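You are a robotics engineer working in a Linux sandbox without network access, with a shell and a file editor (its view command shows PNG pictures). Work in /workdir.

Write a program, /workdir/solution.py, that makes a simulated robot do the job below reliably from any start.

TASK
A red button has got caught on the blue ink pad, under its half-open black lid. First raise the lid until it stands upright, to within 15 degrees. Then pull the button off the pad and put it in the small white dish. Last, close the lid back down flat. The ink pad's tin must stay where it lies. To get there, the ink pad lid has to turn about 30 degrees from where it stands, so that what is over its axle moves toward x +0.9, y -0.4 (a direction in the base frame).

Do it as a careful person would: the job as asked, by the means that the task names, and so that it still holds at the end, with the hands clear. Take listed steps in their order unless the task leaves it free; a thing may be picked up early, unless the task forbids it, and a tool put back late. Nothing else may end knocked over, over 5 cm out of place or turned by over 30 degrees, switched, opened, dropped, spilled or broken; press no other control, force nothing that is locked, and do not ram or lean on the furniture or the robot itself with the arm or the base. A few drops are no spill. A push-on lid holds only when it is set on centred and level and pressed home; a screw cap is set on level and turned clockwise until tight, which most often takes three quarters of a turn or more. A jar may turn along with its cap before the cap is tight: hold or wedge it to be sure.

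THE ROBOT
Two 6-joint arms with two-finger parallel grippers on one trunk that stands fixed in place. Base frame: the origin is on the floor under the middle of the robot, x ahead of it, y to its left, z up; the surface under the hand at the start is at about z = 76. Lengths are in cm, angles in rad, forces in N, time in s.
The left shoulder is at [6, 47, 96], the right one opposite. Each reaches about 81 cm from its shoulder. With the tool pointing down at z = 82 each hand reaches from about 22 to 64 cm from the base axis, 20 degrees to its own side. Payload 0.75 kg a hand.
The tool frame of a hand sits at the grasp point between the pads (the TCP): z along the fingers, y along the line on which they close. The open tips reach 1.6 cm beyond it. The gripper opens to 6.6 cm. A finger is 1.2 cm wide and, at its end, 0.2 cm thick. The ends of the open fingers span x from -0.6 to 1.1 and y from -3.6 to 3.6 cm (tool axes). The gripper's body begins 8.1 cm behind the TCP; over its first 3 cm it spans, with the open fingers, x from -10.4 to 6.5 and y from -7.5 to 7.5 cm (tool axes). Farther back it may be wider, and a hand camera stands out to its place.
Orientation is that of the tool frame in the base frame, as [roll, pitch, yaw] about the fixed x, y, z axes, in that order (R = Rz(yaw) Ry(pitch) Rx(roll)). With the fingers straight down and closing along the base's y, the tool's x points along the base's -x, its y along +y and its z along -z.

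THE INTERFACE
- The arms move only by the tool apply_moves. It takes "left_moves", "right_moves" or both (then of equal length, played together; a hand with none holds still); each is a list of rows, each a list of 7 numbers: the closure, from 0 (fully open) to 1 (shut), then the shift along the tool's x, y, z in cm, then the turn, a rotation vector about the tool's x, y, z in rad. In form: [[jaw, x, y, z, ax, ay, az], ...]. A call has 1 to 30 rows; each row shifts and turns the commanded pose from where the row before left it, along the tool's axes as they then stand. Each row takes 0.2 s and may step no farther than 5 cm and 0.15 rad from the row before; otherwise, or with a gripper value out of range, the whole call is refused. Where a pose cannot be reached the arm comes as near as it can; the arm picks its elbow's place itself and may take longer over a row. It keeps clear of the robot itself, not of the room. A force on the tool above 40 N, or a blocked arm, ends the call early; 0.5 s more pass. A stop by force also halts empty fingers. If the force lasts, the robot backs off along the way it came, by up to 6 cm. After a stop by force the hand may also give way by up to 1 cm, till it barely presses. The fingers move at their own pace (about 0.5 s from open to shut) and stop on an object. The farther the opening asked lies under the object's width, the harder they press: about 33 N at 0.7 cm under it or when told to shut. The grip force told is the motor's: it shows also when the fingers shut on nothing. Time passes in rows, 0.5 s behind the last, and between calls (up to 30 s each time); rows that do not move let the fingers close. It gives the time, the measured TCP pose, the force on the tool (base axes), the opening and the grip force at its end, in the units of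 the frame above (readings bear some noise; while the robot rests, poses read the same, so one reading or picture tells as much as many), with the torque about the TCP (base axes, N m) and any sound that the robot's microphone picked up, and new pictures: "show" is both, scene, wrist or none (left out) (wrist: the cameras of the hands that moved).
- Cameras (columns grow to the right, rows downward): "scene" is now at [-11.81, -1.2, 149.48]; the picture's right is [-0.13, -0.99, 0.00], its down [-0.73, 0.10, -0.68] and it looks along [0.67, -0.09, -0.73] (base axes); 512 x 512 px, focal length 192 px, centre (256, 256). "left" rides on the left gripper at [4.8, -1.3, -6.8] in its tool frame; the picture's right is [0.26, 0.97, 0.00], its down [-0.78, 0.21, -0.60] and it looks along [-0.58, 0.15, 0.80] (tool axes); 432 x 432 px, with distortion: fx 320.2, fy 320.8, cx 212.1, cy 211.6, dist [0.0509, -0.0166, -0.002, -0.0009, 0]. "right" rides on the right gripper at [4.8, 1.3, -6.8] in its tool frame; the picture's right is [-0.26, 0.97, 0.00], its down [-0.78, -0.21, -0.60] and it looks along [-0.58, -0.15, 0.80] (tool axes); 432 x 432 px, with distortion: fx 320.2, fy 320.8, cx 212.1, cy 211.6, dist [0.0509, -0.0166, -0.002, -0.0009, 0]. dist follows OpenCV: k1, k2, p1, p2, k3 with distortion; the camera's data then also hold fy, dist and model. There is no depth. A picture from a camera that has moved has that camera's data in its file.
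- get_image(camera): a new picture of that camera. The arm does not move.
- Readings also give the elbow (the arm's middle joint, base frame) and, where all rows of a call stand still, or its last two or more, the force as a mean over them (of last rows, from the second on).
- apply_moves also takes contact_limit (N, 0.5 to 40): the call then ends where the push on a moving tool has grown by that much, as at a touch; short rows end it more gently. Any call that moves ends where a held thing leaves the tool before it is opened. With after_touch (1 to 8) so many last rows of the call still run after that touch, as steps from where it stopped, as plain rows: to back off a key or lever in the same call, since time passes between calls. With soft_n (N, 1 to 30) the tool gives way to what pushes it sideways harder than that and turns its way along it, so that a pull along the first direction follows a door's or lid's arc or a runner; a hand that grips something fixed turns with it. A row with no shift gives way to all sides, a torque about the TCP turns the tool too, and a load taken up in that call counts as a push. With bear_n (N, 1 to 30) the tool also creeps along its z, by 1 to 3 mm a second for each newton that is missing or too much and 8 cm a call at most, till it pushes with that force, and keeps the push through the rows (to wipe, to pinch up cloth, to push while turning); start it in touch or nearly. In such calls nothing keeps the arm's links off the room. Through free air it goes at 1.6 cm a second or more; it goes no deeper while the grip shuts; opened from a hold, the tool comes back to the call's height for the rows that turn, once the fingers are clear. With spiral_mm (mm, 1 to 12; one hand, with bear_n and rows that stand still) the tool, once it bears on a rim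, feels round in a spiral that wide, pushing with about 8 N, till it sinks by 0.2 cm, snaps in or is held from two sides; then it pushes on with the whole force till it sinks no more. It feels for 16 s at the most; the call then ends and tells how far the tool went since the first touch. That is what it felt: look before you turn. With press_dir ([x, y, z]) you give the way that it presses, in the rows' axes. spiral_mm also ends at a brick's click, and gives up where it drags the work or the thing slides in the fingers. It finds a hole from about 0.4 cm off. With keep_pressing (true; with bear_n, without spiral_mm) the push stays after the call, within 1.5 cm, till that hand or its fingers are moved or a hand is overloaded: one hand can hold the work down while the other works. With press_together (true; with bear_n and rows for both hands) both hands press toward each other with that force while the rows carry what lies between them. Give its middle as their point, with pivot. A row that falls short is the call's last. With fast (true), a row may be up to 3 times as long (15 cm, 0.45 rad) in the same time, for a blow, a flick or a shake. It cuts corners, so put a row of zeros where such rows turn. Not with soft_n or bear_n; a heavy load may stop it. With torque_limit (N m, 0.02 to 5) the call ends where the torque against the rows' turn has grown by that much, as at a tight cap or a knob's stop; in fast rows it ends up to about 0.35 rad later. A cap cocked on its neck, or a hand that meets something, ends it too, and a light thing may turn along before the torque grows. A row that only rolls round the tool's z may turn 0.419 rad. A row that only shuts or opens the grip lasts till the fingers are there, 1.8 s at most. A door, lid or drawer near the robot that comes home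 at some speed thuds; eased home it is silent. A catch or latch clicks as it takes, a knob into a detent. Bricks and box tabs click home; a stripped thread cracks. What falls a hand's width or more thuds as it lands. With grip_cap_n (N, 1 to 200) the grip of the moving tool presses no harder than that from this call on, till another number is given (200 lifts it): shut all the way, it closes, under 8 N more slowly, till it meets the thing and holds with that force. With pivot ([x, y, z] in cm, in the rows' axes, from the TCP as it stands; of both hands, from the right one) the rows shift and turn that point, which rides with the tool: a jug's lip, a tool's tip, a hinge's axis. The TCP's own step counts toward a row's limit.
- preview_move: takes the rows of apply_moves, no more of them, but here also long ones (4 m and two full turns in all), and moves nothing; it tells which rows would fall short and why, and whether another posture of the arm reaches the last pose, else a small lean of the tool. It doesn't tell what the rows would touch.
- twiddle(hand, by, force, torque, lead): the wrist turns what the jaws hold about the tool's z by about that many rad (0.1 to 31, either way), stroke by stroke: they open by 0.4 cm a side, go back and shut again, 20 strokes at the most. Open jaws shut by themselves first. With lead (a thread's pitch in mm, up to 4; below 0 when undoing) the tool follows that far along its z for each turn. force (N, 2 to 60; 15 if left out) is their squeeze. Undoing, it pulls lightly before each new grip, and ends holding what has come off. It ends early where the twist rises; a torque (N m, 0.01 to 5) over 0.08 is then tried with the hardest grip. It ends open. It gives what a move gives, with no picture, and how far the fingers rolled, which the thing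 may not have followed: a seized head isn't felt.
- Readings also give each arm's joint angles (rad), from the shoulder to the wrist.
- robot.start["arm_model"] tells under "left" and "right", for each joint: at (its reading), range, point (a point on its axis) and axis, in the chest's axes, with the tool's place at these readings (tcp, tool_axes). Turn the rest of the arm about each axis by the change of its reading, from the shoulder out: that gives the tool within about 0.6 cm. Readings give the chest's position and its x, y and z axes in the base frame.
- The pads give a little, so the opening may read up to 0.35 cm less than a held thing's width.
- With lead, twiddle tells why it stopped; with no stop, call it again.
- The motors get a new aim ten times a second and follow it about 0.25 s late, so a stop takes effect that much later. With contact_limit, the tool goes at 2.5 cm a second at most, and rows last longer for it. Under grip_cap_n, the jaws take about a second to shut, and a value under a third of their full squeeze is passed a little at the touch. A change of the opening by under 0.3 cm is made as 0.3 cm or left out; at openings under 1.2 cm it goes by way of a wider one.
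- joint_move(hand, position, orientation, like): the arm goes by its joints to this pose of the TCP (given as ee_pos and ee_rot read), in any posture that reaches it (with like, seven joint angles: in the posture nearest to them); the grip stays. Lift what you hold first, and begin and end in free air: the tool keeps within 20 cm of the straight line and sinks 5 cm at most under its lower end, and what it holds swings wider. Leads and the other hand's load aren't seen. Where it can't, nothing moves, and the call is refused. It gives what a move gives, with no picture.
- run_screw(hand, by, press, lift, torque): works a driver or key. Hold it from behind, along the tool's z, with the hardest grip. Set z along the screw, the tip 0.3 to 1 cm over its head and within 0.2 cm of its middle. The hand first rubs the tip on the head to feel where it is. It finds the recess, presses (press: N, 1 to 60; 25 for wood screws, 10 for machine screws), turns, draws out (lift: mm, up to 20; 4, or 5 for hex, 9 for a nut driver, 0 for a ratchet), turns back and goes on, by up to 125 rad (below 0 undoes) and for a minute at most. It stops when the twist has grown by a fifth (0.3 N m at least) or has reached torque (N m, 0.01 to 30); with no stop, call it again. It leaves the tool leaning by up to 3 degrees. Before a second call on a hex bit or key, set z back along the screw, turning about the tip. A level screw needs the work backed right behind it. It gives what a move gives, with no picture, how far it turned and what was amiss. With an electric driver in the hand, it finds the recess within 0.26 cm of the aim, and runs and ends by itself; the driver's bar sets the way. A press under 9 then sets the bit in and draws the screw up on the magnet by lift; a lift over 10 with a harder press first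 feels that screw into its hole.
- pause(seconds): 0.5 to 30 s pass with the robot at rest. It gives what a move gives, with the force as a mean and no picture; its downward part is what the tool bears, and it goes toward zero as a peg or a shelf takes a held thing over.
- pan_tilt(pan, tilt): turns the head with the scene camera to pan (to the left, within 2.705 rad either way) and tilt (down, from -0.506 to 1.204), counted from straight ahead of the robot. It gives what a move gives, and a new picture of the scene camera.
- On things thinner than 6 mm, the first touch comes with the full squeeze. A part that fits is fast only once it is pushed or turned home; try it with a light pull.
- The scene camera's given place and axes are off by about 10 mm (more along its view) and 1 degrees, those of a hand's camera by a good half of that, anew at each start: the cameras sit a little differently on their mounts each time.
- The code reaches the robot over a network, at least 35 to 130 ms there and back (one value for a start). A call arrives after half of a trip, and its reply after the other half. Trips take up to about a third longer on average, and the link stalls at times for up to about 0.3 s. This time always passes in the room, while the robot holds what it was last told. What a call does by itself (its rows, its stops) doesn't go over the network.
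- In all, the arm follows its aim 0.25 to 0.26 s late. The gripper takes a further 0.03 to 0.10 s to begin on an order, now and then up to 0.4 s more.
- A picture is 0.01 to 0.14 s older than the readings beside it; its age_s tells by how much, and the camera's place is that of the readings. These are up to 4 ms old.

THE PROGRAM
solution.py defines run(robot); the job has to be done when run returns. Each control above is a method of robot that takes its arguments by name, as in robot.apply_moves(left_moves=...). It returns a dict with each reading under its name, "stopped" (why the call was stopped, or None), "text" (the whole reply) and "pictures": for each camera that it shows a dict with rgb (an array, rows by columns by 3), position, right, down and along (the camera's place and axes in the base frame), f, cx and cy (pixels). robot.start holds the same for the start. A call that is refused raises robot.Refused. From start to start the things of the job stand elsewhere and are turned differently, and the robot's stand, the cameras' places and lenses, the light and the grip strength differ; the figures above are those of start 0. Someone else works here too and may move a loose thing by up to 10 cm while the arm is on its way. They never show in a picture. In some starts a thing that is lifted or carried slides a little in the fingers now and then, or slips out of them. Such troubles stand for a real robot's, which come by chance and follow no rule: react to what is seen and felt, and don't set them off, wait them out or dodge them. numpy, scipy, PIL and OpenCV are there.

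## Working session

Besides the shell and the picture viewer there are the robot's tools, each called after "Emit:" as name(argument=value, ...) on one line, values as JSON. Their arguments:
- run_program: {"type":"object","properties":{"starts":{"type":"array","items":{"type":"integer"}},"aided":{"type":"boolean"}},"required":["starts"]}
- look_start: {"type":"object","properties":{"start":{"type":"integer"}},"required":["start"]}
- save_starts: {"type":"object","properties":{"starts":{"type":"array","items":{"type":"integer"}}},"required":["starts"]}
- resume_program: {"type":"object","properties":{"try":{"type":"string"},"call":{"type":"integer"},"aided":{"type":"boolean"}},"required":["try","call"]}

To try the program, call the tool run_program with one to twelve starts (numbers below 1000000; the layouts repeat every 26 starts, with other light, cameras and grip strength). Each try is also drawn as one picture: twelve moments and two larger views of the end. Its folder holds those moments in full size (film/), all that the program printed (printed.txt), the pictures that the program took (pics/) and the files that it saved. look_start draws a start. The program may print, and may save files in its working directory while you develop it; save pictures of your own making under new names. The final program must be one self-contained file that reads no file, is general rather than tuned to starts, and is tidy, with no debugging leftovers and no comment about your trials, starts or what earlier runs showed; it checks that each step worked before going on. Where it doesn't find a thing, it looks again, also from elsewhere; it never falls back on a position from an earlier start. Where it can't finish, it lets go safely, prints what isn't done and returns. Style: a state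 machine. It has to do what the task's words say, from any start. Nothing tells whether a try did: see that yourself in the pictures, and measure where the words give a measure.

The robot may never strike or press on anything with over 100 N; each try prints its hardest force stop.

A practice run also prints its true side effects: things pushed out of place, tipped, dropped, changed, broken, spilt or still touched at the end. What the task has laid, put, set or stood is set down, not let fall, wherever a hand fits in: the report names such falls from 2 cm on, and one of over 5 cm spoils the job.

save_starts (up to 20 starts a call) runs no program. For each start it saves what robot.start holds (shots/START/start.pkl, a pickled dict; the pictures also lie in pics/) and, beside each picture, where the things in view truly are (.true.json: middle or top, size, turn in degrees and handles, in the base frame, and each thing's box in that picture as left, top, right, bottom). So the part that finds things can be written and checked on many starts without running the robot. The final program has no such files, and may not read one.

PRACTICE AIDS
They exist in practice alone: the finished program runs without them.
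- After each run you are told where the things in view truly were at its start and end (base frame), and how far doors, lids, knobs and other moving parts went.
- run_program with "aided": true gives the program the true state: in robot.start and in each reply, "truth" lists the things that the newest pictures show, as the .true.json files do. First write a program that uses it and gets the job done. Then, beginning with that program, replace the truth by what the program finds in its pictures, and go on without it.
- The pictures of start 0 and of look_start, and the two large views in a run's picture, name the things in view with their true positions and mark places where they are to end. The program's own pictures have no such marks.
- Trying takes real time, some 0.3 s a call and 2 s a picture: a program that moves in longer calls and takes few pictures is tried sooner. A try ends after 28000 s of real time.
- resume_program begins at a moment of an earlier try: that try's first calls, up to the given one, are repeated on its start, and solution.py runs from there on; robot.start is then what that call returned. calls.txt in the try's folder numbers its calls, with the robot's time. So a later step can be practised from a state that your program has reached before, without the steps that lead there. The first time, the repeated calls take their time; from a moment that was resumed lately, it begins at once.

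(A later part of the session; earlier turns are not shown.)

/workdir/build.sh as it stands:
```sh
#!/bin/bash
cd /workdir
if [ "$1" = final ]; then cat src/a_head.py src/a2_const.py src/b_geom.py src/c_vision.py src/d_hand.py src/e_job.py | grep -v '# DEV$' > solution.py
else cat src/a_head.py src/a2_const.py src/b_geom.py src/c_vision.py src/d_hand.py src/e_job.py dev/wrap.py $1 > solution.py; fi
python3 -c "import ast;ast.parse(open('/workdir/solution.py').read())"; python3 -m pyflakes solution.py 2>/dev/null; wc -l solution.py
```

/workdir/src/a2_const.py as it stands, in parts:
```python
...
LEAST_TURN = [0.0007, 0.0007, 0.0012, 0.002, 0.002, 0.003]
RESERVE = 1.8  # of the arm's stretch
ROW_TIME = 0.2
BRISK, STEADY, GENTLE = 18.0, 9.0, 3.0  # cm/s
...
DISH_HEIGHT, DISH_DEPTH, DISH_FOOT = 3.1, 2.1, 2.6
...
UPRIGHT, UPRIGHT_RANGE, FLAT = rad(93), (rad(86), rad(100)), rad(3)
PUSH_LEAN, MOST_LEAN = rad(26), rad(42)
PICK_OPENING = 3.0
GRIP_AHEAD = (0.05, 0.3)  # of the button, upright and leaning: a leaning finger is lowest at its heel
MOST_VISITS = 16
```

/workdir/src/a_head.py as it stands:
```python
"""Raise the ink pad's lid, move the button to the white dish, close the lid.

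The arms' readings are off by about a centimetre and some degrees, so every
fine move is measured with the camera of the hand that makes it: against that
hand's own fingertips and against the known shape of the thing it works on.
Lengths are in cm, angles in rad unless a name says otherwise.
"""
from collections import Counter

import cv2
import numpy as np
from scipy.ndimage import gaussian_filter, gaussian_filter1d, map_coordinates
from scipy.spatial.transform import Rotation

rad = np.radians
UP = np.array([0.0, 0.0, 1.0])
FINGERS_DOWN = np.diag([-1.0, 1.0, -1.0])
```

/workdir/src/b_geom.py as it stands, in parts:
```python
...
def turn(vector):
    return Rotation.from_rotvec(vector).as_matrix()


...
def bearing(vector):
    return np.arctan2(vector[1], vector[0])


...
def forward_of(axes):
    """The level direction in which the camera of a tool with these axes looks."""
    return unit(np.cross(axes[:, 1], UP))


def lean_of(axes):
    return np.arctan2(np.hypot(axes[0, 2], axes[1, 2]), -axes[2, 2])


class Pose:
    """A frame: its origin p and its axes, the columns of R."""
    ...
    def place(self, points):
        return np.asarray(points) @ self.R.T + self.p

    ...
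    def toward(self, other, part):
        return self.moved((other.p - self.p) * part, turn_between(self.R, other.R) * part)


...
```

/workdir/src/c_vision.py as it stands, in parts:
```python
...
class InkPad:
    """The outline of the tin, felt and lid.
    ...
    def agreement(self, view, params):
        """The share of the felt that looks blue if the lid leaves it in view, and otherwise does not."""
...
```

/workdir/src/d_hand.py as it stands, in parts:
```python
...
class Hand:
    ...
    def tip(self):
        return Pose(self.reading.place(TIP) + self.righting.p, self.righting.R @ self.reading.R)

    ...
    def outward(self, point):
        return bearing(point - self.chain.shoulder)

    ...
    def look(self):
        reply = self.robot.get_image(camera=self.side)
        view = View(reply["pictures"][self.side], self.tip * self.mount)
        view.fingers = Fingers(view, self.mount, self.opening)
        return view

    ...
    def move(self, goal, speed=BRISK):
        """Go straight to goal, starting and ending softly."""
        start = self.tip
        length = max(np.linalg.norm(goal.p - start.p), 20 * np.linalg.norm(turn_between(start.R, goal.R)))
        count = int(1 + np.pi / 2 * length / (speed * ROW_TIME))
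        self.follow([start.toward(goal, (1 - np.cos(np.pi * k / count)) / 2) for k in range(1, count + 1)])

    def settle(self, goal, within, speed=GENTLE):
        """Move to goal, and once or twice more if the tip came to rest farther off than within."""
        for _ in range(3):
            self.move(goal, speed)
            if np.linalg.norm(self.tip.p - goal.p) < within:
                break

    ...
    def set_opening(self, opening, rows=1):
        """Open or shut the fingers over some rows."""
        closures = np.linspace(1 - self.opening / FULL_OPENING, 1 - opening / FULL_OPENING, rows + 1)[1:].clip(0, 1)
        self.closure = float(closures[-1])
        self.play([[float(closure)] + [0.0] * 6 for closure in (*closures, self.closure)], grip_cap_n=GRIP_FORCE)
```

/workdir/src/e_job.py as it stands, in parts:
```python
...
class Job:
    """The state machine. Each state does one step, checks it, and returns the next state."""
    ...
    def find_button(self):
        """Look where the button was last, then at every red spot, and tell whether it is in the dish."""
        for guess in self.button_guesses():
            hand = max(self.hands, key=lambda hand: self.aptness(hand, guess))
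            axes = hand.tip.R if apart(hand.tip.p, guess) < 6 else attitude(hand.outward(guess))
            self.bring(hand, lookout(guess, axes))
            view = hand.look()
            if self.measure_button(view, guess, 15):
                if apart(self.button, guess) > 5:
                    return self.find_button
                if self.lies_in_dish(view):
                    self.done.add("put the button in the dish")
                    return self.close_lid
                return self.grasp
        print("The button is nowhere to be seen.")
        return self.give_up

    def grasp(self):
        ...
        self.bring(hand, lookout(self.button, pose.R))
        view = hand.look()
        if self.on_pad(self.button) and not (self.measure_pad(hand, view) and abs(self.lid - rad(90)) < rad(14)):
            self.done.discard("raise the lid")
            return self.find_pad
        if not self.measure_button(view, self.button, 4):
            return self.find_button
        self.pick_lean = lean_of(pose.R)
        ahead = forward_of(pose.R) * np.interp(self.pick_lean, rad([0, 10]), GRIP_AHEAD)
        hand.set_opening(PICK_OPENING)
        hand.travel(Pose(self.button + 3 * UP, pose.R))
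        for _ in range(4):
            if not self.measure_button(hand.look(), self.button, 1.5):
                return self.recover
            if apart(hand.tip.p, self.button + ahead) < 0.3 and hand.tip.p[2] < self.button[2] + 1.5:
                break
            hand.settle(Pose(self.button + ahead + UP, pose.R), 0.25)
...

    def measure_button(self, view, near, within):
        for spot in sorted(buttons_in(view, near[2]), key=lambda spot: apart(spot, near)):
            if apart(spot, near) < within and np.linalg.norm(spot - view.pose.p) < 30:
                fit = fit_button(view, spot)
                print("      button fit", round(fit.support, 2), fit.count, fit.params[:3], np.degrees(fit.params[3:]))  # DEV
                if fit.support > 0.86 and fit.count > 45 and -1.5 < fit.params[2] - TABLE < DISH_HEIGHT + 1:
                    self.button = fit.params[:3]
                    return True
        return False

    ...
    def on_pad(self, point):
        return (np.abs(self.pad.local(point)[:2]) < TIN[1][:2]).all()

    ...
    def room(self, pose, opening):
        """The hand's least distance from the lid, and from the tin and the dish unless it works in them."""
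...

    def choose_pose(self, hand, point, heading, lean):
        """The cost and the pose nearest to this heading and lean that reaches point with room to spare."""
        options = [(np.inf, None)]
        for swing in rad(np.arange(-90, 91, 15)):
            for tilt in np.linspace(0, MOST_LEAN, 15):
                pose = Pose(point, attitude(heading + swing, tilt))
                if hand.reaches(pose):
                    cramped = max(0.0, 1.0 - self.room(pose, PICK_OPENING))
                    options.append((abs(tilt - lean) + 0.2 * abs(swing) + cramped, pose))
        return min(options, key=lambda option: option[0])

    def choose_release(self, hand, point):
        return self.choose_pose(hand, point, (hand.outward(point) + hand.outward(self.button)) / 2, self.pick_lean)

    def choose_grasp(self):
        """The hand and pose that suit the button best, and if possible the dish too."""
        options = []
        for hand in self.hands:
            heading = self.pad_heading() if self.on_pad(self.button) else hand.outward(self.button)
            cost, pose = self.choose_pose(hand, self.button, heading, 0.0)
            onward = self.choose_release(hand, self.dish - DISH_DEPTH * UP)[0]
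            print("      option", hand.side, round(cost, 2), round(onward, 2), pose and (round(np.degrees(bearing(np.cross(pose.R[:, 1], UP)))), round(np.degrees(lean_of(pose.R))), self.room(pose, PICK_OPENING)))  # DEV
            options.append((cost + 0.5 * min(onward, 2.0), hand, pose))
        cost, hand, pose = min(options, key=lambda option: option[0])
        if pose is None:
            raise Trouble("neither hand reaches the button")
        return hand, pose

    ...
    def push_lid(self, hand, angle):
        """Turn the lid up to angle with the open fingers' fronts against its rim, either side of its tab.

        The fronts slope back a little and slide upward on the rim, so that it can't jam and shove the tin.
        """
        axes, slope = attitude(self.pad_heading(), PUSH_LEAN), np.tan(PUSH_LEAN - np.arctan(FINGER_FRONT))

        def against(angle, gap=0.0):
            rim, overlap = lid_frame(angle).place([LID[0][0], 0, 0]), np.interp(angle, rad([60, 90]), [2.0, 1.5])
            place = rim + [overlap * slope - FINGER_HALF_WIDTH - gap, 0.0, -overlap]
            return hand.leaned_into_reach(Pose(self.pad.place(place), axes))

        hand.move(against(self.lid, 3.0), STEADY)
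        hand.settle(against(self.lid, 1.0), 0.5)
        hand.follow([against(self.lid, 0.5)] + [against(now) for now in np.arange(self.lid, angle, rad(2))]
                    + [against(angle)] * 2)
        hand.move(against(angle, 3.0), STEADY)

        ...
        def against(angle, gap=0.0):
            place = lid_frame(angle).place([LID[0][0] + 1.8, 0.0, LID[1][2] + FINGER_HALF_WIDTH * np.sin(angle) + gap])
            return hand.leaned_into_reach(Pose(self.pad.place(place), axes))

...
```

```bash
cd /workdir && python3 - <<'E'
s=open('src/a2_const.py').read()
s=s.replace("RESERVE = 1.8  # of the arm's stretch","RESERVE = 2.6  # of the arm's stretch: nearer to straight, its friction reads as a large force")
open('src/a2_const.py','w').write(s)
s=open('src/e_job.py').read()
s=s.replace('''        print("The button is nowhere to be seen.")
        return self.give_up
''','''        print("The button is nowhere to be seen.")
        return self.give_up if self.button is None or self.on_pad(self.button) else self.close_lid
''')
s=s.replace('''        hand.move(against(self.lid, 3.0), STEADY)
        hand.settle(against(self.lid, 1.0), 0.5)
''','''        hand.move(against(self.lid, 3.0), STEADY)
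        if not self.pad_in_place(hand.look()):
            return
        hand.settle(against(self.lid, 1.0), 0.5)
''')
s=s.replace('''    def measure_button(self, view, near, within):''','''    def pad_in_place(self, view):
        """Whether the felt still shows where it was measured."""
        print("      in place?", InkPad(view, self.pad).agreement(view, np.r_[np.zeros(6), self.lid]))  # DEV
        return InkPad(view, self.pad).agreement(view, np.r_[np.zeros(6), self.lid]) > 0.3

    def measure_button(self, view, near, within):''')
open('src/e_job.py','w').write(s)
E
./build.sh; cat dev/sum.py
```

```text
1265 solution.py
import sys,re,glob,numpy as np
for d in sorted(glob.glob(f'/workdir/runs/{sys.argv[1]}_*'),key=lambda d:int(d.split('start')[-1])):
    t=open(d+'/printed.txt').read()
    st=re.findall(r'^== (\w+)',t,re.M); story=' '.join(st).replace('calibrate find_pad raise_lid raise_lid find_dish','..').replace('close_lid close_lid withdraw','..')
    pads=[np.array(eval(x)) for x in re.findall(r'truth ink pad (\[.*?\])',t)]; lids=[float(x) for x in re.findall(r'truth ink pad lid \[.*?\] None None (\S+)',t)]
    dishes=[np.array(eval(x)) for x in re.findall(r'truth white bead dish (\[.*?\])',t)]
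    b=re.findall(r'truth button (\[.*?\])',t)
    pre=t.split('== grasp')[0]; p1=[np.array(eval(x)) for x in re.findall(r'truth ink pad (\[.*?\])',pre)]; l1=re.findall(r'truth ink pad lid \[.*?\] None None (\S+)',pre)
    s=f"{d.split('start')[-1]}: {story}"
    if pads: s+=f" | y{pads[0][1]:.0f} tin {np.linalg.norm(p1[-1]-pads[0]):.1f}/{np.linalg.norm(pads[-1]-pads[0]):.1f} lid {l1[-1]}/{max(lids)}/{lids[-1]} dish {np.linalg.norm(dishes[-1]-dishes[0]):.1f} btn {(np.array(eval(b[-1]))-dishes[-1]).round(1)}"
    s+=' pics %d'%len(re.findall(r'^    pic',t,re.M))
    print(s)
    for m in re.finditer(r'LOW (\w)\w* lean (\S+) touch \[(.*?)\] tip \[(.*?)\] button in tip frame (\[.*?\])',t): print('     ',m[1],m[2],'dz %.2f'%(float(m[4].split()[2])-float(m[3].split()[2])),m[5],re.search(r'gripped (\S+)',t[m.end():])[1] if 'gripped' in t[m.end():] else '')
    for l in t.splitlines():
        if re.search(r'^\w+: |nowhere|Not done|Error|too low',l): print('     !',l[:130])
```

Emit:
run_program(starts=[109,115,116,120,126,127], aided=true)

```text
start 109: the program ran to its end; ended at 130 s after 77 calls; force stops 0; side effects: none; picture: runs/015_start109/film.png
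truly, at the start (base frame, cm): ink pad lid middle [42.6, -11.0, 80.3], turned to 59.7 degrees (shut 0.0, open 180.0); button middle [40.3, -12.7, 77.4], turned 175.0 degrees; bead dish top [49.5, 6.3, 77.0], turned -90.0 degrees; ink pad middle [40.5, -10.0, 76.6], turned -115.0 degrees; white bead dish middle [49.5, 6.3, 77.8], turned -90.0 degrees; small findings box lid middle [60.1, -14.8, 78.1], turned 137.0 degrees; small findings box middle [60.1, -14.8, 77.3], turned 137.0 degrees; black felt sheet middle [67.4, -14.8, 76.4], turned -90.0 degrees; cut bead organiser lid middle [69.7, -27.3, 78.6], turned to -0.0 degrees (shut 0.0, open 180.0); cut bead organiser middle [69.8, -27.2, 77.5], turned 137.0 degrees; seed bead organiser lid middle [67.8, -6.0, 78.6], turned to -0.0 degrees (shut 0.0, open 180.0); coral floss skein middle [49.5, 31.2, 76.7], turned -92.0 degrees; tailor's chalk middle [56.2, -49.3, 76.3], turned -55.0 degrees; seed bead organiser middle [67.9, -6.0, 77.5], turned 47.0 degrees; grid mat middle [70.8, -15.0, 76.1], turned -90.0 degrees; teal floss skein middle [51.9, 31.0, 76.7], turned -89.0 degrees
truly, at the end (base frame, cm): ink pad lid middle [40.7, -9.6, 77.4], turned to -0.0 degrees (shut 0.0, open 180.0); bead dish top [49.5, 6.3, 77.0], turned -90.0 degrees; coral floss skein middle [49.5, 31.2, 76.7], turned -92.0 degrees; teal floss skein middle [51.9, 31.0, 76.7], turned -89.0 degrees; ink pad middle [40.7, -9.7, 76.6], turned -116.0 degrees; yellow floss skein middle [54.3, 30.8, 76.7], turned -90.0 degrees; floss tray middle [54.5, 31.0, 77.1], turned -90.0 degrees; white bead dish middle [49.5, 6.3, 77.8], turned -90.0 degrees; tailor's chalk middle [56.2, -49.3, 76.3], turned -55.0 degrees; small hoop inner ring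 middle [55.0, 50.5, 76.5], turned -90.0 degrees; small hoop outer ring middle [55.7, 50.5, 76.5], turned -90.0 degrees
truly, parts that move: ink pad lid turns from 0 (shut) to 180 (open) degrees: 59.7 at the start, -0 to 94.4 on the way, -0 at the end; cut bead organiser lid turns from 0 (shut) to 180 (open) degrees: -0 at the start, -0 to -0 on the way, -0 at the end; seed bead organiser lid turns from 0 (shut) to 180 (open) degrees: -0 at the start, -0 to -0 on the way, -0 at the end

start 115: the program ran to its end; ended at 122 s after 69 calls; force stops 0; side effects: none; picture: runs/015_start115/film.png
truly, at the start (base frame, cm): ink pad lid middle [42.6, -11.0, 80.3], turned to 59.7 degrees (shut 0.0, open 180.0); button middle [39.4, -12.5, 77.4], turned 12.0 degrees; bead dish top [49.5, 6.3, 77.0], turned -90.0 degrees; white bead dish middle [49.5, 6.3, 77.8], turned -90.0 degrees; ink pad middle [40.5, -10.0, 76.6], turned -115.0 degrees; coral floss skein middle [49.5, 31.2, 76.7], turned -92.0 degrees; teal floss skein middle [51.9, 31.0, 76.7], turned -89.0 degrees
truly, at the end (base frame, cm): ink pad lid middle [40.5, -10.0, 77.4], turned to -0.0 degrees (shut 0.0, open 180.0); bead dish top [49.5, 6.3, 77.0], turned -90.0 degrees; coral floss skein middle [49.5, 31.2, 76.7], turned -92.0 degrees; teal floss skein middle [51.9, 31.0, 76.7], turned -89.0 degrees; yellow floss skein middle [54.3, 30.8, 76.7], turned -90.0 degrees; floss tray middle [54.5, 31.0, 77.1], turned -90.0 degrees; white bead dish middle [49.5, 6.3, 77.8], turned -90.0 degrees; tailor's chalk middle [56.2, -49.4, 76.3], turned -55.0 degrees; small hoop inner ring middle [55.0, 50.5, 76.5], turned -90.0 degrees; small hoop outer ring middle [55.7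, 50.5, 76.5], turned -90.0 degrees; small findings box lid middle [60.1, -14.9, 78.1], turned 137.0 degrees; small findings box middle [60.1, -14.9, 77.3], turned 137.0 degrees
truly, parts that move: ink pad lid turns from 0 (shut) to 180 (open) degrees: 59.7 at the start, -0 to 93.8 on the way, -0 at the end; seed bead organiser lid turns from 0 (shut) to 180 (open) degrees: -0 at the start, -0 to -0 on the way, -0 at the end; cut bead organiser lid turns from 0 (shut) to 180 (open) degrees: -0 at the start, -0 to -0 on the way, -0 at the end

start 116: the program ran to its end; ended at 125 s after 74 calls; force stops 0; side effects: none; picture: runs/015_start116/film.png
truly, at the start (base frame, cm): ink pad lid middle [42.6, -11.0, 80.3], turned to 59.7 degrees (shut 0.0, open 180.0); button middle [40.5, -12.9, 77.4], turned -100.0 degrees; bead dish top [49.5, 6.3, 77.0], turned -90.0 degrees; ink pad middle [40.5, -10.0, 76.6], turned -115.0 degrees; white bead dish middle [49.5, 6.3, 77.8], turned -90.0 degrees; small findings box lid middle [60.1, -14.9, 78.1], turned 137.0 degrees; small findings box middle [60.1, -14.9, 77.3], turned 137.0 degrees; coral floss skein middle [49.5, 31.2, 76.7], turned -92.0 degrees; tailor's chalk middle [56.2, -49.4, 76.3], turned -55.0 degrees; teal floss skein middle [51.9, 31.0, 76.7], turned -89.0 degrees
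truly, at the end (base frame, cm): ink pad lid middle [40.4, -10.2, 77.4], turned to -0.0 degrees (shut 0.0, open 180.0); bead dish top [49.5, 6.3, 77.0], turned -90.0 degrees; coral floss skein middle [49.5, 31.2, 76.7], turned -92.0 degrees; ink pad middle [40.4, -10.3, 76.6], turned -115.0 degrees; teal floss skein middle [51.9, 31.0, 76.7], turned -89.0 degrees; yellow floss skein middle [54.3, 30.8, 76.7], turned -90.0 degrees; floss tray middle [54.5, 31.0, 77.1], turned -90.0 degrees; white bead dish middle [49.5, 6.3, 77.8], turned -90.0 degrees; small hoop inner ring middle [55.0, 50.5, 76.5], turned -90.0 degrees; small hoop outer ring middle [55.7, 50.5, 76.5], turned -90.0 degrees; tailor's chalk middle [56.2, -49.4, 76.3], turned -55.0 degrees; small findings box lid middle [60.1, -14.9, 78.1], turned 137.0 degrees; small findings box middle [60.1, -14.9, 77.3], turned 137.0 degrees
truly, parts that move: ink pad lid turns from 0 (shut) to 180 (open) degrees: 59.7 at the start, -0 to 94.7 on the way, -0 at the end; seed bead organiser lid turns from 0 (shut) to 180 (open) degrees: -0 at the start, -0 to -0 on the way, -0 at the end; cut bead organiser lid turns from 0 (shut) to 180 (open) degrees: -0 at the start, -0 to -0 on the way, -0 at the end

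start 120: the program ran to its end; ended at 118 s after 64 calls; force stops 0; side effects: none; picture: runs/015_start120/film.png
truly, at the start (base frame, cm): ink pad lid middle [42.6, -11.0, 80.3], turned to 59.7 degrees (shut 0.0, open 180.0); button middle [40.5, -11.2, 77.4], turned 115.0 degrees; bead dish top [49.5, 6.3, 77.0], turned -90.0 degrees; white bead dish middle [49.5, 6.3, 77.8], turned -90.0 degrees; ink pad middle [40.5, -10.0, 76.6], turned -115.0 degrees; coral floss skein middle [49.5, 31.2, 76.7], turned -92.0 degrees; teal floss skein middle [51.9, 31.0, 76.7], turned -89.0 degrees; yellow floss skein middle [54.3, 30.8, 76.7], turned -90.0 degrees; floss tray middle [54.5, 31.0, 77.1], turned -90.0 degrees; small findings box lid middle [60.1, -14.9, 78.1], turned 137.0 degrees; small findings box middle [60.1, -14.9, 77.3], turned 137.0 degrees; seed bead organiser lid middle [67.8, -6.0, 78.6], turned to -0.0 degrees (shut 0.0, open 180.0)
truly, at the end (base frame, cm): ink pad lid middle [40.3, -10.4, 77.4], turned to -0.0 degrees (shut 0.0, open 180.0); bead dish top [49.5, 6.3, 77.0], turned -90.0 degrees; coral floss skein middle [49.5, 31.2, 76.7], turned -92.0 degrees; ink pad middle [40.3, -10.4, 76.6], turned -115.0 degrees; teal floss skein middle [51.9, 31.0, 76.7], turned -89.0 degrees; yellow floss skein middle [54.3, 30.8, 76.7], turned -90.0 degrees; floss tray middle [54.5, 31.0, 77.1], turned -90.0 degrees; white bead dish middle [49.5, 6.3, 77.8], turned -90.0 degrees; small hoop inner ring middle [55.0, 50.5, 76.5], turned -90.0 degrees; small hoop outer ring middle [55.7, 50.5, 76.5], turned -90.0 degrees; tailor's chalk middle [56.2, -49.4, 76.3], turned -55.0 degrees; small findings box lid middle [60.1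, -14.9, 78.1], turned 137.0 degrees; small findings box middle [60.1, -14.9, 77.3], turned 137.0 degrees
truly, parts that move: ink pad lid turns from 0 (shut) to 180 (open) degrees: 59.7 at the start, -0 to 96 on the way, -0 at the end; seed bead organiser lid turns from 0 (shut) to 180 (open) degrees: -0 at the start, -0 to -0 on the way, -0 at the end; cut bead organiser lid turns from 0 (shut) to 180 (open) degrees: -0 at the start, -0 to -0 on the way, -0 at the end

start 126: the program ran to its end; ended at 125 s after 72 calls; force stops 6, the hardest at 40 N; side effects: none; picture: runs/015_start126/film.png
truly, at the start (base frame, cm): ink pad lid middle [42.6, -11.0, 80.3], turned to 59.7 degrees (shut 0.0, open 180.0); button middle [39.7, -13.4, 77.4], turned -117.0 degrees; bead dish top [49.5, 6.3, 77.0], turned -90.0 degrees; ink pad middle [40.5, -10.0, 76.6], turned -115.0 degrees; white bead dish middle [49.5, 6.3, 77.8], turned -90.0 degrees; small findings box lid middle [60.1, -14.8, 78.1], turned 137.0 degrees; small findings box middle [60.1, -14.8, 77.3], turned 137.0 degrees; coral floss skein middle [49.5, 31.2, 76.7], turned -92.0 degrees
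truly, at the end (base frame, cm): ink pad lid middle [40.6, -9.9, 77.4], turned to -0.0 degrees (shut 0.0, open 180.0); bead dish top [49.5, 6.3, 77.0], turned -90.0 degrees; coral floss skein middle [49.5, 31.2, 76.7], turned -92.0 degrees; ink pad middle [40.6, -9.9, 76.6], turned -115.0 degrees; teal floss skein middle [51.9, 31.0, 76.7], turned -89.0 degrees; yellow floss skein middle [54.3, 30.8, 76.7], turned -90.0 degrees; floss tray middle [54.5, 31.0, 77.1], turned -90.0 degrees; white bead dish middle [49.5, 6.3, 77.8], turned -90.0 degrees; tailor's chalk middle [56.2, -49.3, 76.3], turned -55.0 degrees; small hoop inner ring middle [55.0, 50.5, 76.5], turned -90.0 degrees; small hoop outer ring middle [55.7, 50.5, 76.5], turned -90.0 degrees; small findings box lid middle [60.1, -14.8, 78.1], turned 137.0 degrees; small findings box middle [60.1, -14.8, 77.3], turned 137.0 degrees
truly, parts that move: ink pad lid turns from 0 (shut) to 180 (open) degrees: 59.7 at the start, -0 to 94.4 on the way, -0 at the end; seed bead organiser lid turns from 0 (shut) to 180 (open) degrees: -0 at the start, -0 to -0 on the way, -0 at the end; cut bead organiser lid turns from 0 (shut) to 180 (open) degrees: -0 at the start, -0 to -0 on the way, -0 at the end

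start 127: the program ran to its end; ended at 113 s after 66 calls; force stops 0; side effects: none; picture: runs/015_start127/film.png
truly, at the start (base frame, cm): ink pad lid middle [42.6, -16.0, 80.3], turned to 59.7 degrees (shut 0.0, open 180.0); button middle [40.7, -11.8, 77.4], turned 161.0 degrees; bead dish top [49.5, 1.3, 77.0], turned -90.0 degrees; white bead dish middle [49.5, 1.3, 77.8], turned -90.0 degrees; ink pad middle [40.5, -15.0, 76.6], turned -115.0 degrees; small findings box lid middle [60.1, -19.8, 78.1], turned 137.0 degrees; small findings box middle [60.1, -19.8, 77.3], turned 137.0 degrees; coral floss skein middle [49.5, 26.2, 76.7], turned -92.0 degrees; teal floss skein middle [51.9, 26.0, 76.7], turned -89.0 degrees; cut bead organiser lid middle [69.7, -32.3, 78.6], turned to -0.0 degrees (shut 0.0, open 180.0); tailor's chalk middle [56.2, -54.3, 76.3], turned -55.0 degrees; yellow floss skein middle [54.3, 25.8, 76.7], turned -90.0 degrees; floss tray middle [54.5, 26.0, 77.1], turned -90.0 degrees; cut bead organiser middle [69.8, -32.2, 77.5], turned 137.0 degrees; black felt sheet middle [67.4, -19.8, 76.4], turned -90.0 degrees
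truly, at the end (base frame, cm): ink pad lid middle [40.6, -14.8, 77.4], turned to -0.0 degrees (shut 0.0, open 180.0); bead dish top [49.5, 1.3, 77.0], turned -90.0 degrees; ink pad middle [40.6, -14.8, 76.6], turned -115.0 degrees; coral floss skein middle [49.5, 26.2, 76.7], turned -92.0 degrees; teal floss skein middle [51.9, 26.0, 76.7], turned -89.0 degrees; yellow floss skein middle [54.3, 25.8, 76.7], turned -90.0 degrees; floss tray middle [54.5, 26.0, 77.1], turned -90.0 degrees; small hoop inner ring middle [55.0, 45.5, 76.5], turned -90.0 degrees; small hoop outer ring middle [55.7, 45.5, 76.5], turned -90.0 degrees; small findings box lid middle [60.1, -19.8, 78.1], turned 137.0 degrees; small findings box middle [60.1, -19.8, 77.3], turned 137.0 degrees; white bead dish middle [49.5, 1.3, 77.8], turned -90.0 degrees; small hoop thumbscrew middle [61.1, 46.5, 76.5], turned to 0.0 degrees (shut 0.0, open 1440.0); tailor's chalk middle [56.2, -54.3, 76.3], turned -55.0 degrees
truly, parts that move: ink pad lid turns from 0 (shut) to 180 (open) degrees: 59.7 at the start, -0 to 93.2 on the way, -0 at the end; cut bead organiser lid turns from 0 (shut) to 180 (open) degrees: -0 at the start, -0 to -0 on the way, -0 at the end; small hoop thumbscrew turns from 0 (shut) to 1440 (open) degrees: 0 at the start, 0 to 0 on the way, 0 at the end; seed bead organiser lid turns from 0 (shut) to 180 (open) degrees: -0 at the start, -0 to -0 on the way, -0 at the end
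```

```bash
cd /workdir && python3 dev/sum.py 015; grep "in place" runs/015*/printed.txt; grep -v "sink\|route" runs/015_start126/printed.txt | cut -c1-190 | sed -n 12,200p | grep -n -B4 -A3 "stopped in" | head -90
```

```text
109: .. grasp carry set_down find_button .. | y-10 tin 0.0/0.4 lid 93.9/94.4/-0.0 dish 0.0 btn [ 0.1  0.3 -0.6] pics 17
      r 3.0 dz -0.02 [ 0.14 -0.22 -0.23] 2.06
115: .. grasp carry set_down find_button .. | y-10 tin 0.0/0.0 lid 93.5/93.8/-0.0 dish 0.0 btn [-0.1  0.1 -0.6] pics 15
      r 0.0 dz 0.10 [ 0.06 -0.02 -0.04] 2.07
116: .. grasp recover find_button grasp carry set_down find_button .. | y-10 tin 0.1/0.3 lid 94.4/94.7/-0.0 dish 0.0 btn [ 0.1  0.2 -0.6] pics 18
      r 6.0 dz 0.09 [0.17 0.12 0.02] 2.06
120: .. grasp carry set_down find_button .. | y-10 tin 0.0/0.4 lid 95.2/96.0/-0.0 dish 0.0 btn [ 0.   0.1 -0.6] pics 15
      r 3.0 dz 0.18 [0.2  0.12 0.02] 2.08
126: .. grasp carry set_down recover recover recover recover recover recover find_button .. | y-10 tin 0.0/0.1 lid 93.9/94.4/-0.0 dish 0.0 btn [ 0.2  0.4 -0.6] pics 15
      r 3.0 dz 0.06 [-0.01  0.19 -0.04] 2.06
     ! set_down: the right hand was stopped: stopped in row 4 (right hand): the force on the tool passed its limit at 40 N (the readings 
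     ! recover: the right hand was stopped: stopped in row 4 (right hand): the force on the tool passed its limit at 40 N (the readings a
     ! recover: the right hand was stopped: stopped in row 4 (right hand): the force on the tool passed its limit at 40 N (the readings a
     ! recover: the right hand was stopped: stopped in row 4 (right hand): the force on the tool passed its limit at 40 N (the readings a
     ! recover: the right hand was stopped: stopped in row 4 (right hand): the force on the tool passed its limit at 40 N (the readings a
     ! recover: the right hand was stopped: stopped in row 4 (right hand): the force on the tool passed its limit at 40 N (the readings a
127: .. grasp carry set_down find_button .. | y-15 tin 0.0/0.2 lid 92.6/93.2/-0.0 dish 0.0 btn [-0.1  0.  -0.6] pics 15
      r 0.0 dz 0.14 [ 0.09 -0.1  -0.02] 2.05
runs/015_start109/printed.txt:      in place? 0.85
runs/015_start115/printed.txt:      in place? 0.9090909090909091
runs/015_start116/printed.txt:      in place? 0.8285714285714286
runs/015_start120/printed.txt:      in place? 0.8985507246376812
runs/015_start126/printed.txt:      in place? 0.9097222222222222
runs/015_start127/printed.txt:      in place? 0.9154929577464789
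66-   ## truth button [49.6, 6.6, 77.7] -42.0 28 None
67-   ## truth button [49.7, 6.7, 77.7] -42.0 28 None
68-   ## truth button [49.7, 6.7, 77.8] -42.0 28 None
69-   ## truth button [49.7, 6.7, 77.2] -42.0 0 None
70:   !! call 51 stopped in row 4 (right hand): the force on the tool passed its limit at 40 N (the readings are from after the stop); the commanded pose is now the measured one
71:set_down: the right hand was stopped: stopped in row 4 (right hand): the force on the tool passed its limit at 40 N (the readings are from after the stop); the commanded pose is now the meas
72-== recover
73:   !! call 52 stopped in row 4 (right hand): the force on the tool passed its limit at 40 N (the readings are from after the stop); the commanded pose is now the measured one
74:recover: the right hand was stopped: stopped in row 4 (right hand): the force on the tool passed its limit at 40 N (the readings are from after the stop); the commanded pose is now the measu
75-== recover
76:   !! call 53 stopped in row 4 (right hand): the force on the tool passed its limit at 40 N (the readings are from after the stop); the commanded pose is now the measured one
77:recover: the right hand was stopped: stopped in row 4 (right hand): the force on the tool passed its limit at 40 N (the readings are from after the stop); the commanded pose is now the measu
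78-== recover
79:   !! call 54 stopped in row 4 (right hand): the force on the tool passed its limit at 40 N (the readings are from after the stop); the commanded pose is now the measured one
80:recover: the right hand was stopped: stopped in row 4 (right hand): the force on the tool passed its limit at 40 N (the readings are from after the stop); the commanded pose is now the measu
81-== recover
82:   !! call 55 stopped in row 4 (right hand): the force on the tool passed its limit at 40 N (the readings are from after the stop); the commanded pose is now the measured one
83:recover: the right hand was stopped: stopped in row 4 (right hand): the force on the tool passed its limit at 40 N (the readings are from after the stop); the commanded pose is now the measu
84-== recover
85:   !! call 56 stopped in row 4 (right hand): the force on the tool passed its limit at 40 N (the readings are from after the stop); the commanded pose is now the measured one
86:recover: the right hand was stopped: stopped in row 4 (right hand): the force on the tool passed its limit at 40 N (the readings are from after the stop); the commanded pose is now the measu
87-== recover
88-== find_button
89-        r  4 at [44.64  0.91 87.19] err [ 0.22  0.14 -0.02] [ 0.4  0.  -0.1] lag [ -5  45 -12   8   3  -8] ways [ 1 -1  1 -1 -1  1] open 3.05 F [15 18 -3]
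```

```bash
cd /workdir && sed -n '/== carry/,/== close_lid/p' runs/015_start126/printed.txt | grep -v "stopped" | cut -c1-190; sed -n 45,60p runs/015_start126/calls.txt | cut -c1-260; echo; sed -n '/== grasp/,/== find_button/p' runs/015_start116/printed.txt | head -24| cut -c1-190
```

```text
== carry
      route 0 [1.8 1.8 1.7 1.7 1.7 1.8 1.8 2.4 2.6 2.3 2.3 2.5]
   ## truth button [47.7, 3.4, 81.7] -42.0 28 None
        r 25 at [47.71  3.41 81.74] err [ 0.    0.   -0.06] [-0.2 -0.3  0.2] lag [  4  -7   5 -11   7   4] ways [-1  1 -1  1 -1 -1] open 2.06 F [-7 -7  5]
    pic 11 call 39 right t None
      dish fit 0.75 45 [49.61  6.39 79.11] [-1.76  0.33]
== set_down
   ## truth button [49.6, 6.2, 80.7] -42.0 28 None
        r  4 at [49.6   6.3  80.75] err [-0.02 -0.09 -0.16] [ 0.1  0.2 -0. ] lag [ -3 -10  15   0  -7  -4] ways [ 1  1 -1 -1  1  1] open 2.06 F [-22 -28   2]
   ## truth button [49.5, 6.5, 78.0] -42.0 28 None
        r  7 at [49.56  6.53 78.05] err [-0.05  0.14 -0.11] [-0.1  0.1  0.1] lag [ -1   0 -10  -4   9   1] ways [ 1  1  0  0 -1  0] open 2.06 F [7 8 3]
   ## truth button [49.6, 6.6, 78.1] -42.0 28 None
        sink -0.10 behind 0.25 at [49.66  6.68 78.15] to 77.71 F [-24 -29   4]
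        sink 0.00 behind 0.40 at [49.67  6.69 78.15] to 77.71 F [ -9 -11   4]
   ## truth button [49.6, 6.6, 78.0] -42.0 28 None
        sink 0.07 behind 0.48 at [49.67  6.67 78.08] to 77.71 F [-10 -11   5]
        sink 0.00 behind 0.63 at [49.68  6.69 78.08] to 77.71 F [-6 -8  5]
   ## truth button [49.6, 6.6, 77.7] -42.0 28 None
        sink 0.35 behind 0.43 at [49.7   6.67 77.73] to 77.71 F [-21 -27   6]
   ## truth button [49.7, 6.7, 77.7] -42.0 28 None
        sink -0.01 behind 0.59 at [49.73  6.73 77.74] to 77.71 F [ -8 -10   7]
   ## truth button [49.7, 6.7, 77.8] -42.0 28 None
   ## truth button [49.7, 6.7, 77.2] -42.0 0 None
== recover
== recover
== recover
== recover
== recover
== recover
== find_button
        r  4 at [44.64  0.91 87.19] err [ 0.22  0.14 -0.02] [ 0.4  0.  -0.1] lag [ -5  45 -12   8   3  -8] ways [ 1 -1  1 -1 -1  1] open 3.05 F [15 18 -3]
    pic 12 call 59 right t None
      button fit 1.0 90 [50.03  6.79 76.78] [0.03 1.21]
      dish fit 0.76 67 [49.59  6.26 79.01] [-1.85  1.3 ]
      in dish? [ 0.18  0.27 -1.9 ]
== close_lid
45 77.1 s apply_moves
46 78.2 s apply_moves
47 79.2 s apply_moves
48 80.0 s apply_moves
49 81.2 s apply_moves
50 82.2 s apply_moves
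51 83.6 s apply_moves
52 85.0 s apply_moves
53 86.4 s apply_moves
54 87.6 s apply_moves
55 88.9 s apply_moves
56 90.1 s apply_moves
57 91.8 s apply_moves
58 93.2 s apply_moves
59 93.3 s get_image
60 98.6 s apply_moves

== grasp
      option left 0.68 0.1 (-43, 36, np.float64(1.7616184031568847))
      option right 0.16 0.58 (-28, 9, np.float64(1.3287108253961062))
        r 11 at [32.88 -9.16 86.82] err [-0.01 -0.04 -0.57] [-1.1 -0.1 -0.1] lag [-3 -7  9 -7 -2  2] ways [ 1  1 -1 -1  1  1] open 6.6 F [ -8 -15  -1]
    pic 7 call 21 right t None
      pad fit 0.88 231 [-0.01 -0.12  0.1 ] [ 0.01  0.03 -0.19 92.95]
      pad [40.2  -9.83 76.  ] -28.0 righting [0.  0.  0.2] [-2.13 -0.24 -0.01]
      button fit 1.0 90 [ 40.2  -12.83  77.25] [-0.61  0.39]
        r  4 at [ 40.09 -12.89  87.53] err [-0.1  -0.06  0.03] [-0.1  0.4  0.3] lag [ 2 -8  8 -7  3  1] ways [-1  1 -1  1  1 -1] open 3.0 F [-11 -11  -1]
   ## truth button [41.5, -10.0, 77.4] -97.0 0 None
        r  4 at [ 40.18 -12.86  80.19] err [-0.02 -0.03 -0.06] [ 0.1  0.1 -0.3] lag [-5 -8 -8 -1  6 -1] ways [ 1  1  1 -1 -1  1] open 3.0 F [3 2 6]
    pic 8 call 25 right t None
== recover
        r  7 at [ 40.18 -12.79  87.49] err [ 0.    0.07 -0.01] [ 0.1 -0.  -0.2] lag [-1 29  9 -6  0  9] ways [ 0 -1 -1  1  1 -1] open 3.0 F [-1 -2 -8]
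== find_button
== grasp
      option left 0.52 0.0 (-43, 27, np.float64(1.9107486909036668))
      option right 0.1 0.42 (-28, 6, np.float64(1.0403363989956596))
        r  2 at [34.47 -5.8  87.2 ] err [ 0.21  0.35 -0.04] [ 0.4 -0.3 -0.1] lag [ 2 -3  6 -9 -4  9] ways [-1  1 -1  1  1 -1] open 6.6 F [-11 -17  -2]
    pic 10 call 31 right t None
      pad fit 0.9 308 [ 0.08 -0.01 -0.  ] [-0.02 -0.04  0.02 93.32]
      pad [40.13 -9.78 76.  ] -28.0 righting [0.  0.  0.2] [-2.17 -0.26 -0.01]
      button fit 1.0 90 [41.17 -9.91 77.31] [-0.55  0.38]
        r  4 at [41.13 -9.84 87.53] err [-0.04  0.08  0.03] [-0.  -0.1  0.3] lag [  4  -4   6 -10  -3   5] ways [-1  1 -1  1  1 -1] open 3.0 F [-15 -15  -3]
```

```bash
cd /workdir && cat > dev/t13.py <<'E'
exec(open('/workdir/dev/load.py').read())
import io,contextlib
for f in ('d_hand','e_job'): exec(compile(open(f'/workdir/src/{f}.py').read(),f,'exec'))
class R: start=pickle.load(open('/workdir/shots/0/start.pkl','rb'))
def desc(j,p): return None if p is None else (round(np.degrees(bearing(forward_of(p.R)))),round(np.degrees(lean_of(p.R))),round(float(j.room(p,3.0)),1))
for RESERVE,MOST_LEAN in ((2.6,rad(42)),(4.0,rad(42)),(4.5,rad(42))):
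  print(RESERVE)
  for y in (-15,-10,-5,0):
    for b in ([0.9,-2.5],[-1,3],[0.8,3.5]):
        j=Job(R); j.pad=Pose([40.5,y,76],turn(UP*rad(-25))); j.lid=rad(94); j.dish=np.array([49.5,y+16.3,79.1]); j.button=j.pad.place([*b,1.4])
        with contextlib.redirect_stdout(io.StringIO()): h,p=j.choose_grasp()
        j.pick_lean=lean_of(p.R)
        print('  ',y,b,h.side,desc(j,p),desc(j,j.choose_release(h,j.dish-DISH_DEPTH*UP)[1]))
E
python3 dev/t13.py
```

```text
2.6
   -15 [0.9, -2.5] right (-25, 6, 1.3) (44, 21, 1.8)
   -15 [-1, 3] right (-25, 0, 2.4) (47, 21, 2.0)
   -15 [0.8, 3.5] right (-25, 3, 1.0) (46, 21, 1.9)
   -10 [0.9, -2.5] right (-25, 6, 1.3) (48, 33, 1.0)
   -10 [-1, 3] right (-25, 0, 2.4) (50, 33, 1.4)
   -10 [0.8, 3.5] right (-25, 3, 1.0) (49, 33, 1.2)
   -5 [0.9, -2.5] left (-40, 21, 2.0) (-49, 21, 6.7)
   -5 [-1, 3] left (-25, 9, 3.6) (-47, 9, 5.2)
   -5 [0.8, 3.5] left (-25, 12, 2.2) (-46, 12, 5.6)
   0 [0.9, -2.5] left (-25, 9, 1.7) (-45, 9, 5.2)
   0 [-1, 3] left (-25, 0, 2.4) (-43, 0, 4.6)
   0 [0.8, 3.5] left (-25, 3, 1.0) (-43, 3, 4.8)
4.0
   -15 [0.9, -2.5] right (-25, 6, 1.3) (44, 27, 1.2)
   -15 [-1, 3] right (-25, 0, 2.4) (47, 27, 1.4)
   -15 [0.8, 3.5] right (-25, 3, 1.0) (46, 27, 1.3)
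   -10 [0.9, -2.5] right (-25, 6, 1.3) (33, 39, 2.0)
   -10 [-1, 3] right (-25, 0, 2.4) (50, 36, 1.2)
   -10 [0.8, 3.5] right (-25, 3, 1.0) (49, 36, 1.0)
   -5 [0.9, -2.5] left (-40, 24, 2.0) (-49, 24, 7.2)
   -5 [-1, 3] left (-25, 12, 4.0) (-47, 12, 5.5)
   -5 [0.8, 3.5] left (-25, 18, 2.6) (-46, 18, 6.4)
   0 [0.9, -2.5] left (-40, 12, 1.1) (-45, 12, 5.6)
   0 [-1, 3] left (-25, 0, 2.4) (-43, 0, 4.6)
   0 [0.8, 3.5] left (-25, 6, 1.4) (-43, 6, 5.1)
4.5
   -15 [0.9, -2.5] right (-25, 6, 1.3) (44, 27, 1.2)
   -15 [-1, 3] right (-25, 0, 2.4) (47, 27, 1.4)
   -15 [0.8, 3.5] right (-25, 3, 1.0) (46, 27, 1.3)
   -10 [0.9, -2.5] right (-25, 6, 1.3) (63, 39, 2.1)
   -10 [-1, 3] right (-25, 0, 2.4) (50, 39, 1.1)
   -10 [0.8, 3.5] right (-25, 3, 1.0) (64, 39, 2.1)
   -5 [0.9, -2.5] left (-40, 27, 2.1) (-49, 27, 7.7)
   -5 [-1, 3] left (-25, 15, 4.4) (-47, 15, 6.0)
   -5 [0.8, 3.5] left (-25, 18, 2.6) (-46, 18, 6.4)
   0 [0.9, -2.5] left (-25, 15, 2.5) (-45, 15, 6.0)
   0 [-1, 3] left (-25, 3, 2.8) (-43, 3, 4.8)
   0 [0.8, 3.5] left (-25, 6, 1.4) (-43, 6, 5.1)
```

```bash
cd /workdir && python3 - <<'E'
s=open('src/a2_const.py').read()
s=s.replace("RESERVE = 2.6 ","RESERVE = 4.0 ")
s=s.replace("GRIP_AHEAD = (0.05, 0.3)  # of the button, upright and leaning: a leaning finger is lowest at its heel",
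"GRIP_AHEAD = (rad([0, 10, 25]), [0.05, 0.3, 0.48])  # of the button, by lean: a leaning finger is lowest at its heel")
s=s.replace("rad(26), rad(42)","rad(26), rad(45)")
open('src/a2_const.py','w').write(s)
s=open('src/e_job.py').read()
s=s.replace("np.interp(self.pick_lean, rad([0, 10]), GRIP_AHEAD)","np.interp(self.pick_lean, *GRIP_AHEAD)")
s=s.replace('''    def choose_pose(self, hand, point, heading, lean):
        """The cost and the pose nearest to this heading and lean that reaches point with room to spare."""''','''    def choose_pose(self, hand, point, heading, lean, room):
        """The cost and the pose nearest to this heading and lean that reaches point with this much room."""''')
s=s.replace("np.linspace(0, MOST_LEAN, 15)","np.linspace(0, MOST_LEAN, 16)")
s=s.replace("max(0.0, 1.0 - self.room(pose, PICK_OPENING))","max(0.0, room - self.room(pose, PICK_OPENING))")
s=s.replace('''        return self.choose_pose(hand, point, (hand.outward(point) + hand.outward(self.button)) / 2, self.pick_lean)''','''        heading = (hand.outward(point) + hand.outward(self.button)) / 2
        return self.choose_pose(hand, point, heading, self.pick_lean, 2.0)''')
s=s.replace("self.choose_pose(hand, self.button, heading, 0.0)","self.choose_pose(hand, self.button, heading, 0.0, 1.0)")
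s=s.replace("np.r_[np.zeros(6), self.lid]) > 0.3","np.r_[np.zeros(6), self.lid]) > 0.7")
open('src/e_job.py','w').write(s)
E
sed -i 's/in ((2.6,rad(42)),(4.0,rad(42)),(4.5,rad(42)))/in ((4.0,rad(45)),)/' dev/t13.py; python3 dev/t13.py
```

```text
4.0
   -15 [0.9, -2.5] right (-25, 6, 1.3) (29, 27, 2.7)
   -15 [-1, 3] right (-25, 0, 2.4) (32, 27, 2.2)
   -15 [0.8, 3.5] right (-25, 3, 1.0) (31, 27, 2.4)
   -10 [0.9, -2.5] right (-25, 6, 1.3) (63, 39, 2.1)
   -10 [-1, 3] right (-25, 0, 2.4) (65, 39, 2.2)
   -10 [0.8, 3.5] right (-25, 3, 1.0) (64, 39, 2.1)
   -5 [0.9, -2.5] left (-40, 24, 2.0) (-49, 24, 7.2)
   -5 [-1, 3] left (-25, 12, 4.0) (-47, 12, 5.5)
   -5 [0.8, 3.5] left (-40, 15, 1.9) (-46, 15, 6.0)
   0 [0.9, -2.5] left (-40, 12, 1.1) (-45, 12, 5.6)
   0 [-1, 3] left (-25, 0, 2.4) (-43, 0, 4.6)
   0 [0.8, 3.5] left (-25, 6, 1.4) (-43, 6, 5.1)
```

```bash
cd /workdir && sed -i 's/self.lid\]) > 0.7/self.lid]) > 0.65/' src/e_job.py && cat > dev/inj_slip.py <<'E'

_carry_to = Job.carry_to
def carry_to(self, hand, goal):
    if not getattr(self, "slipped", False):
        self.slipped = True
        part = 0.25 + 0.55 * ((self.button[0] * 37.3 + self.button[1] * 11.7) % 1)
        print("INJECT slip at", part)
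        mid = hand.tip.toward(goal, part)
        _carry_to(self, hand, mid)
        hand.set_opening(3.0); hand.set_opening(0.0, 2)
    _carry_to(self, hand, goal)
Job.carry_to = carry_to
E
./build.sh dev/inj_slip.py
```

```text
1278 solution.py
```

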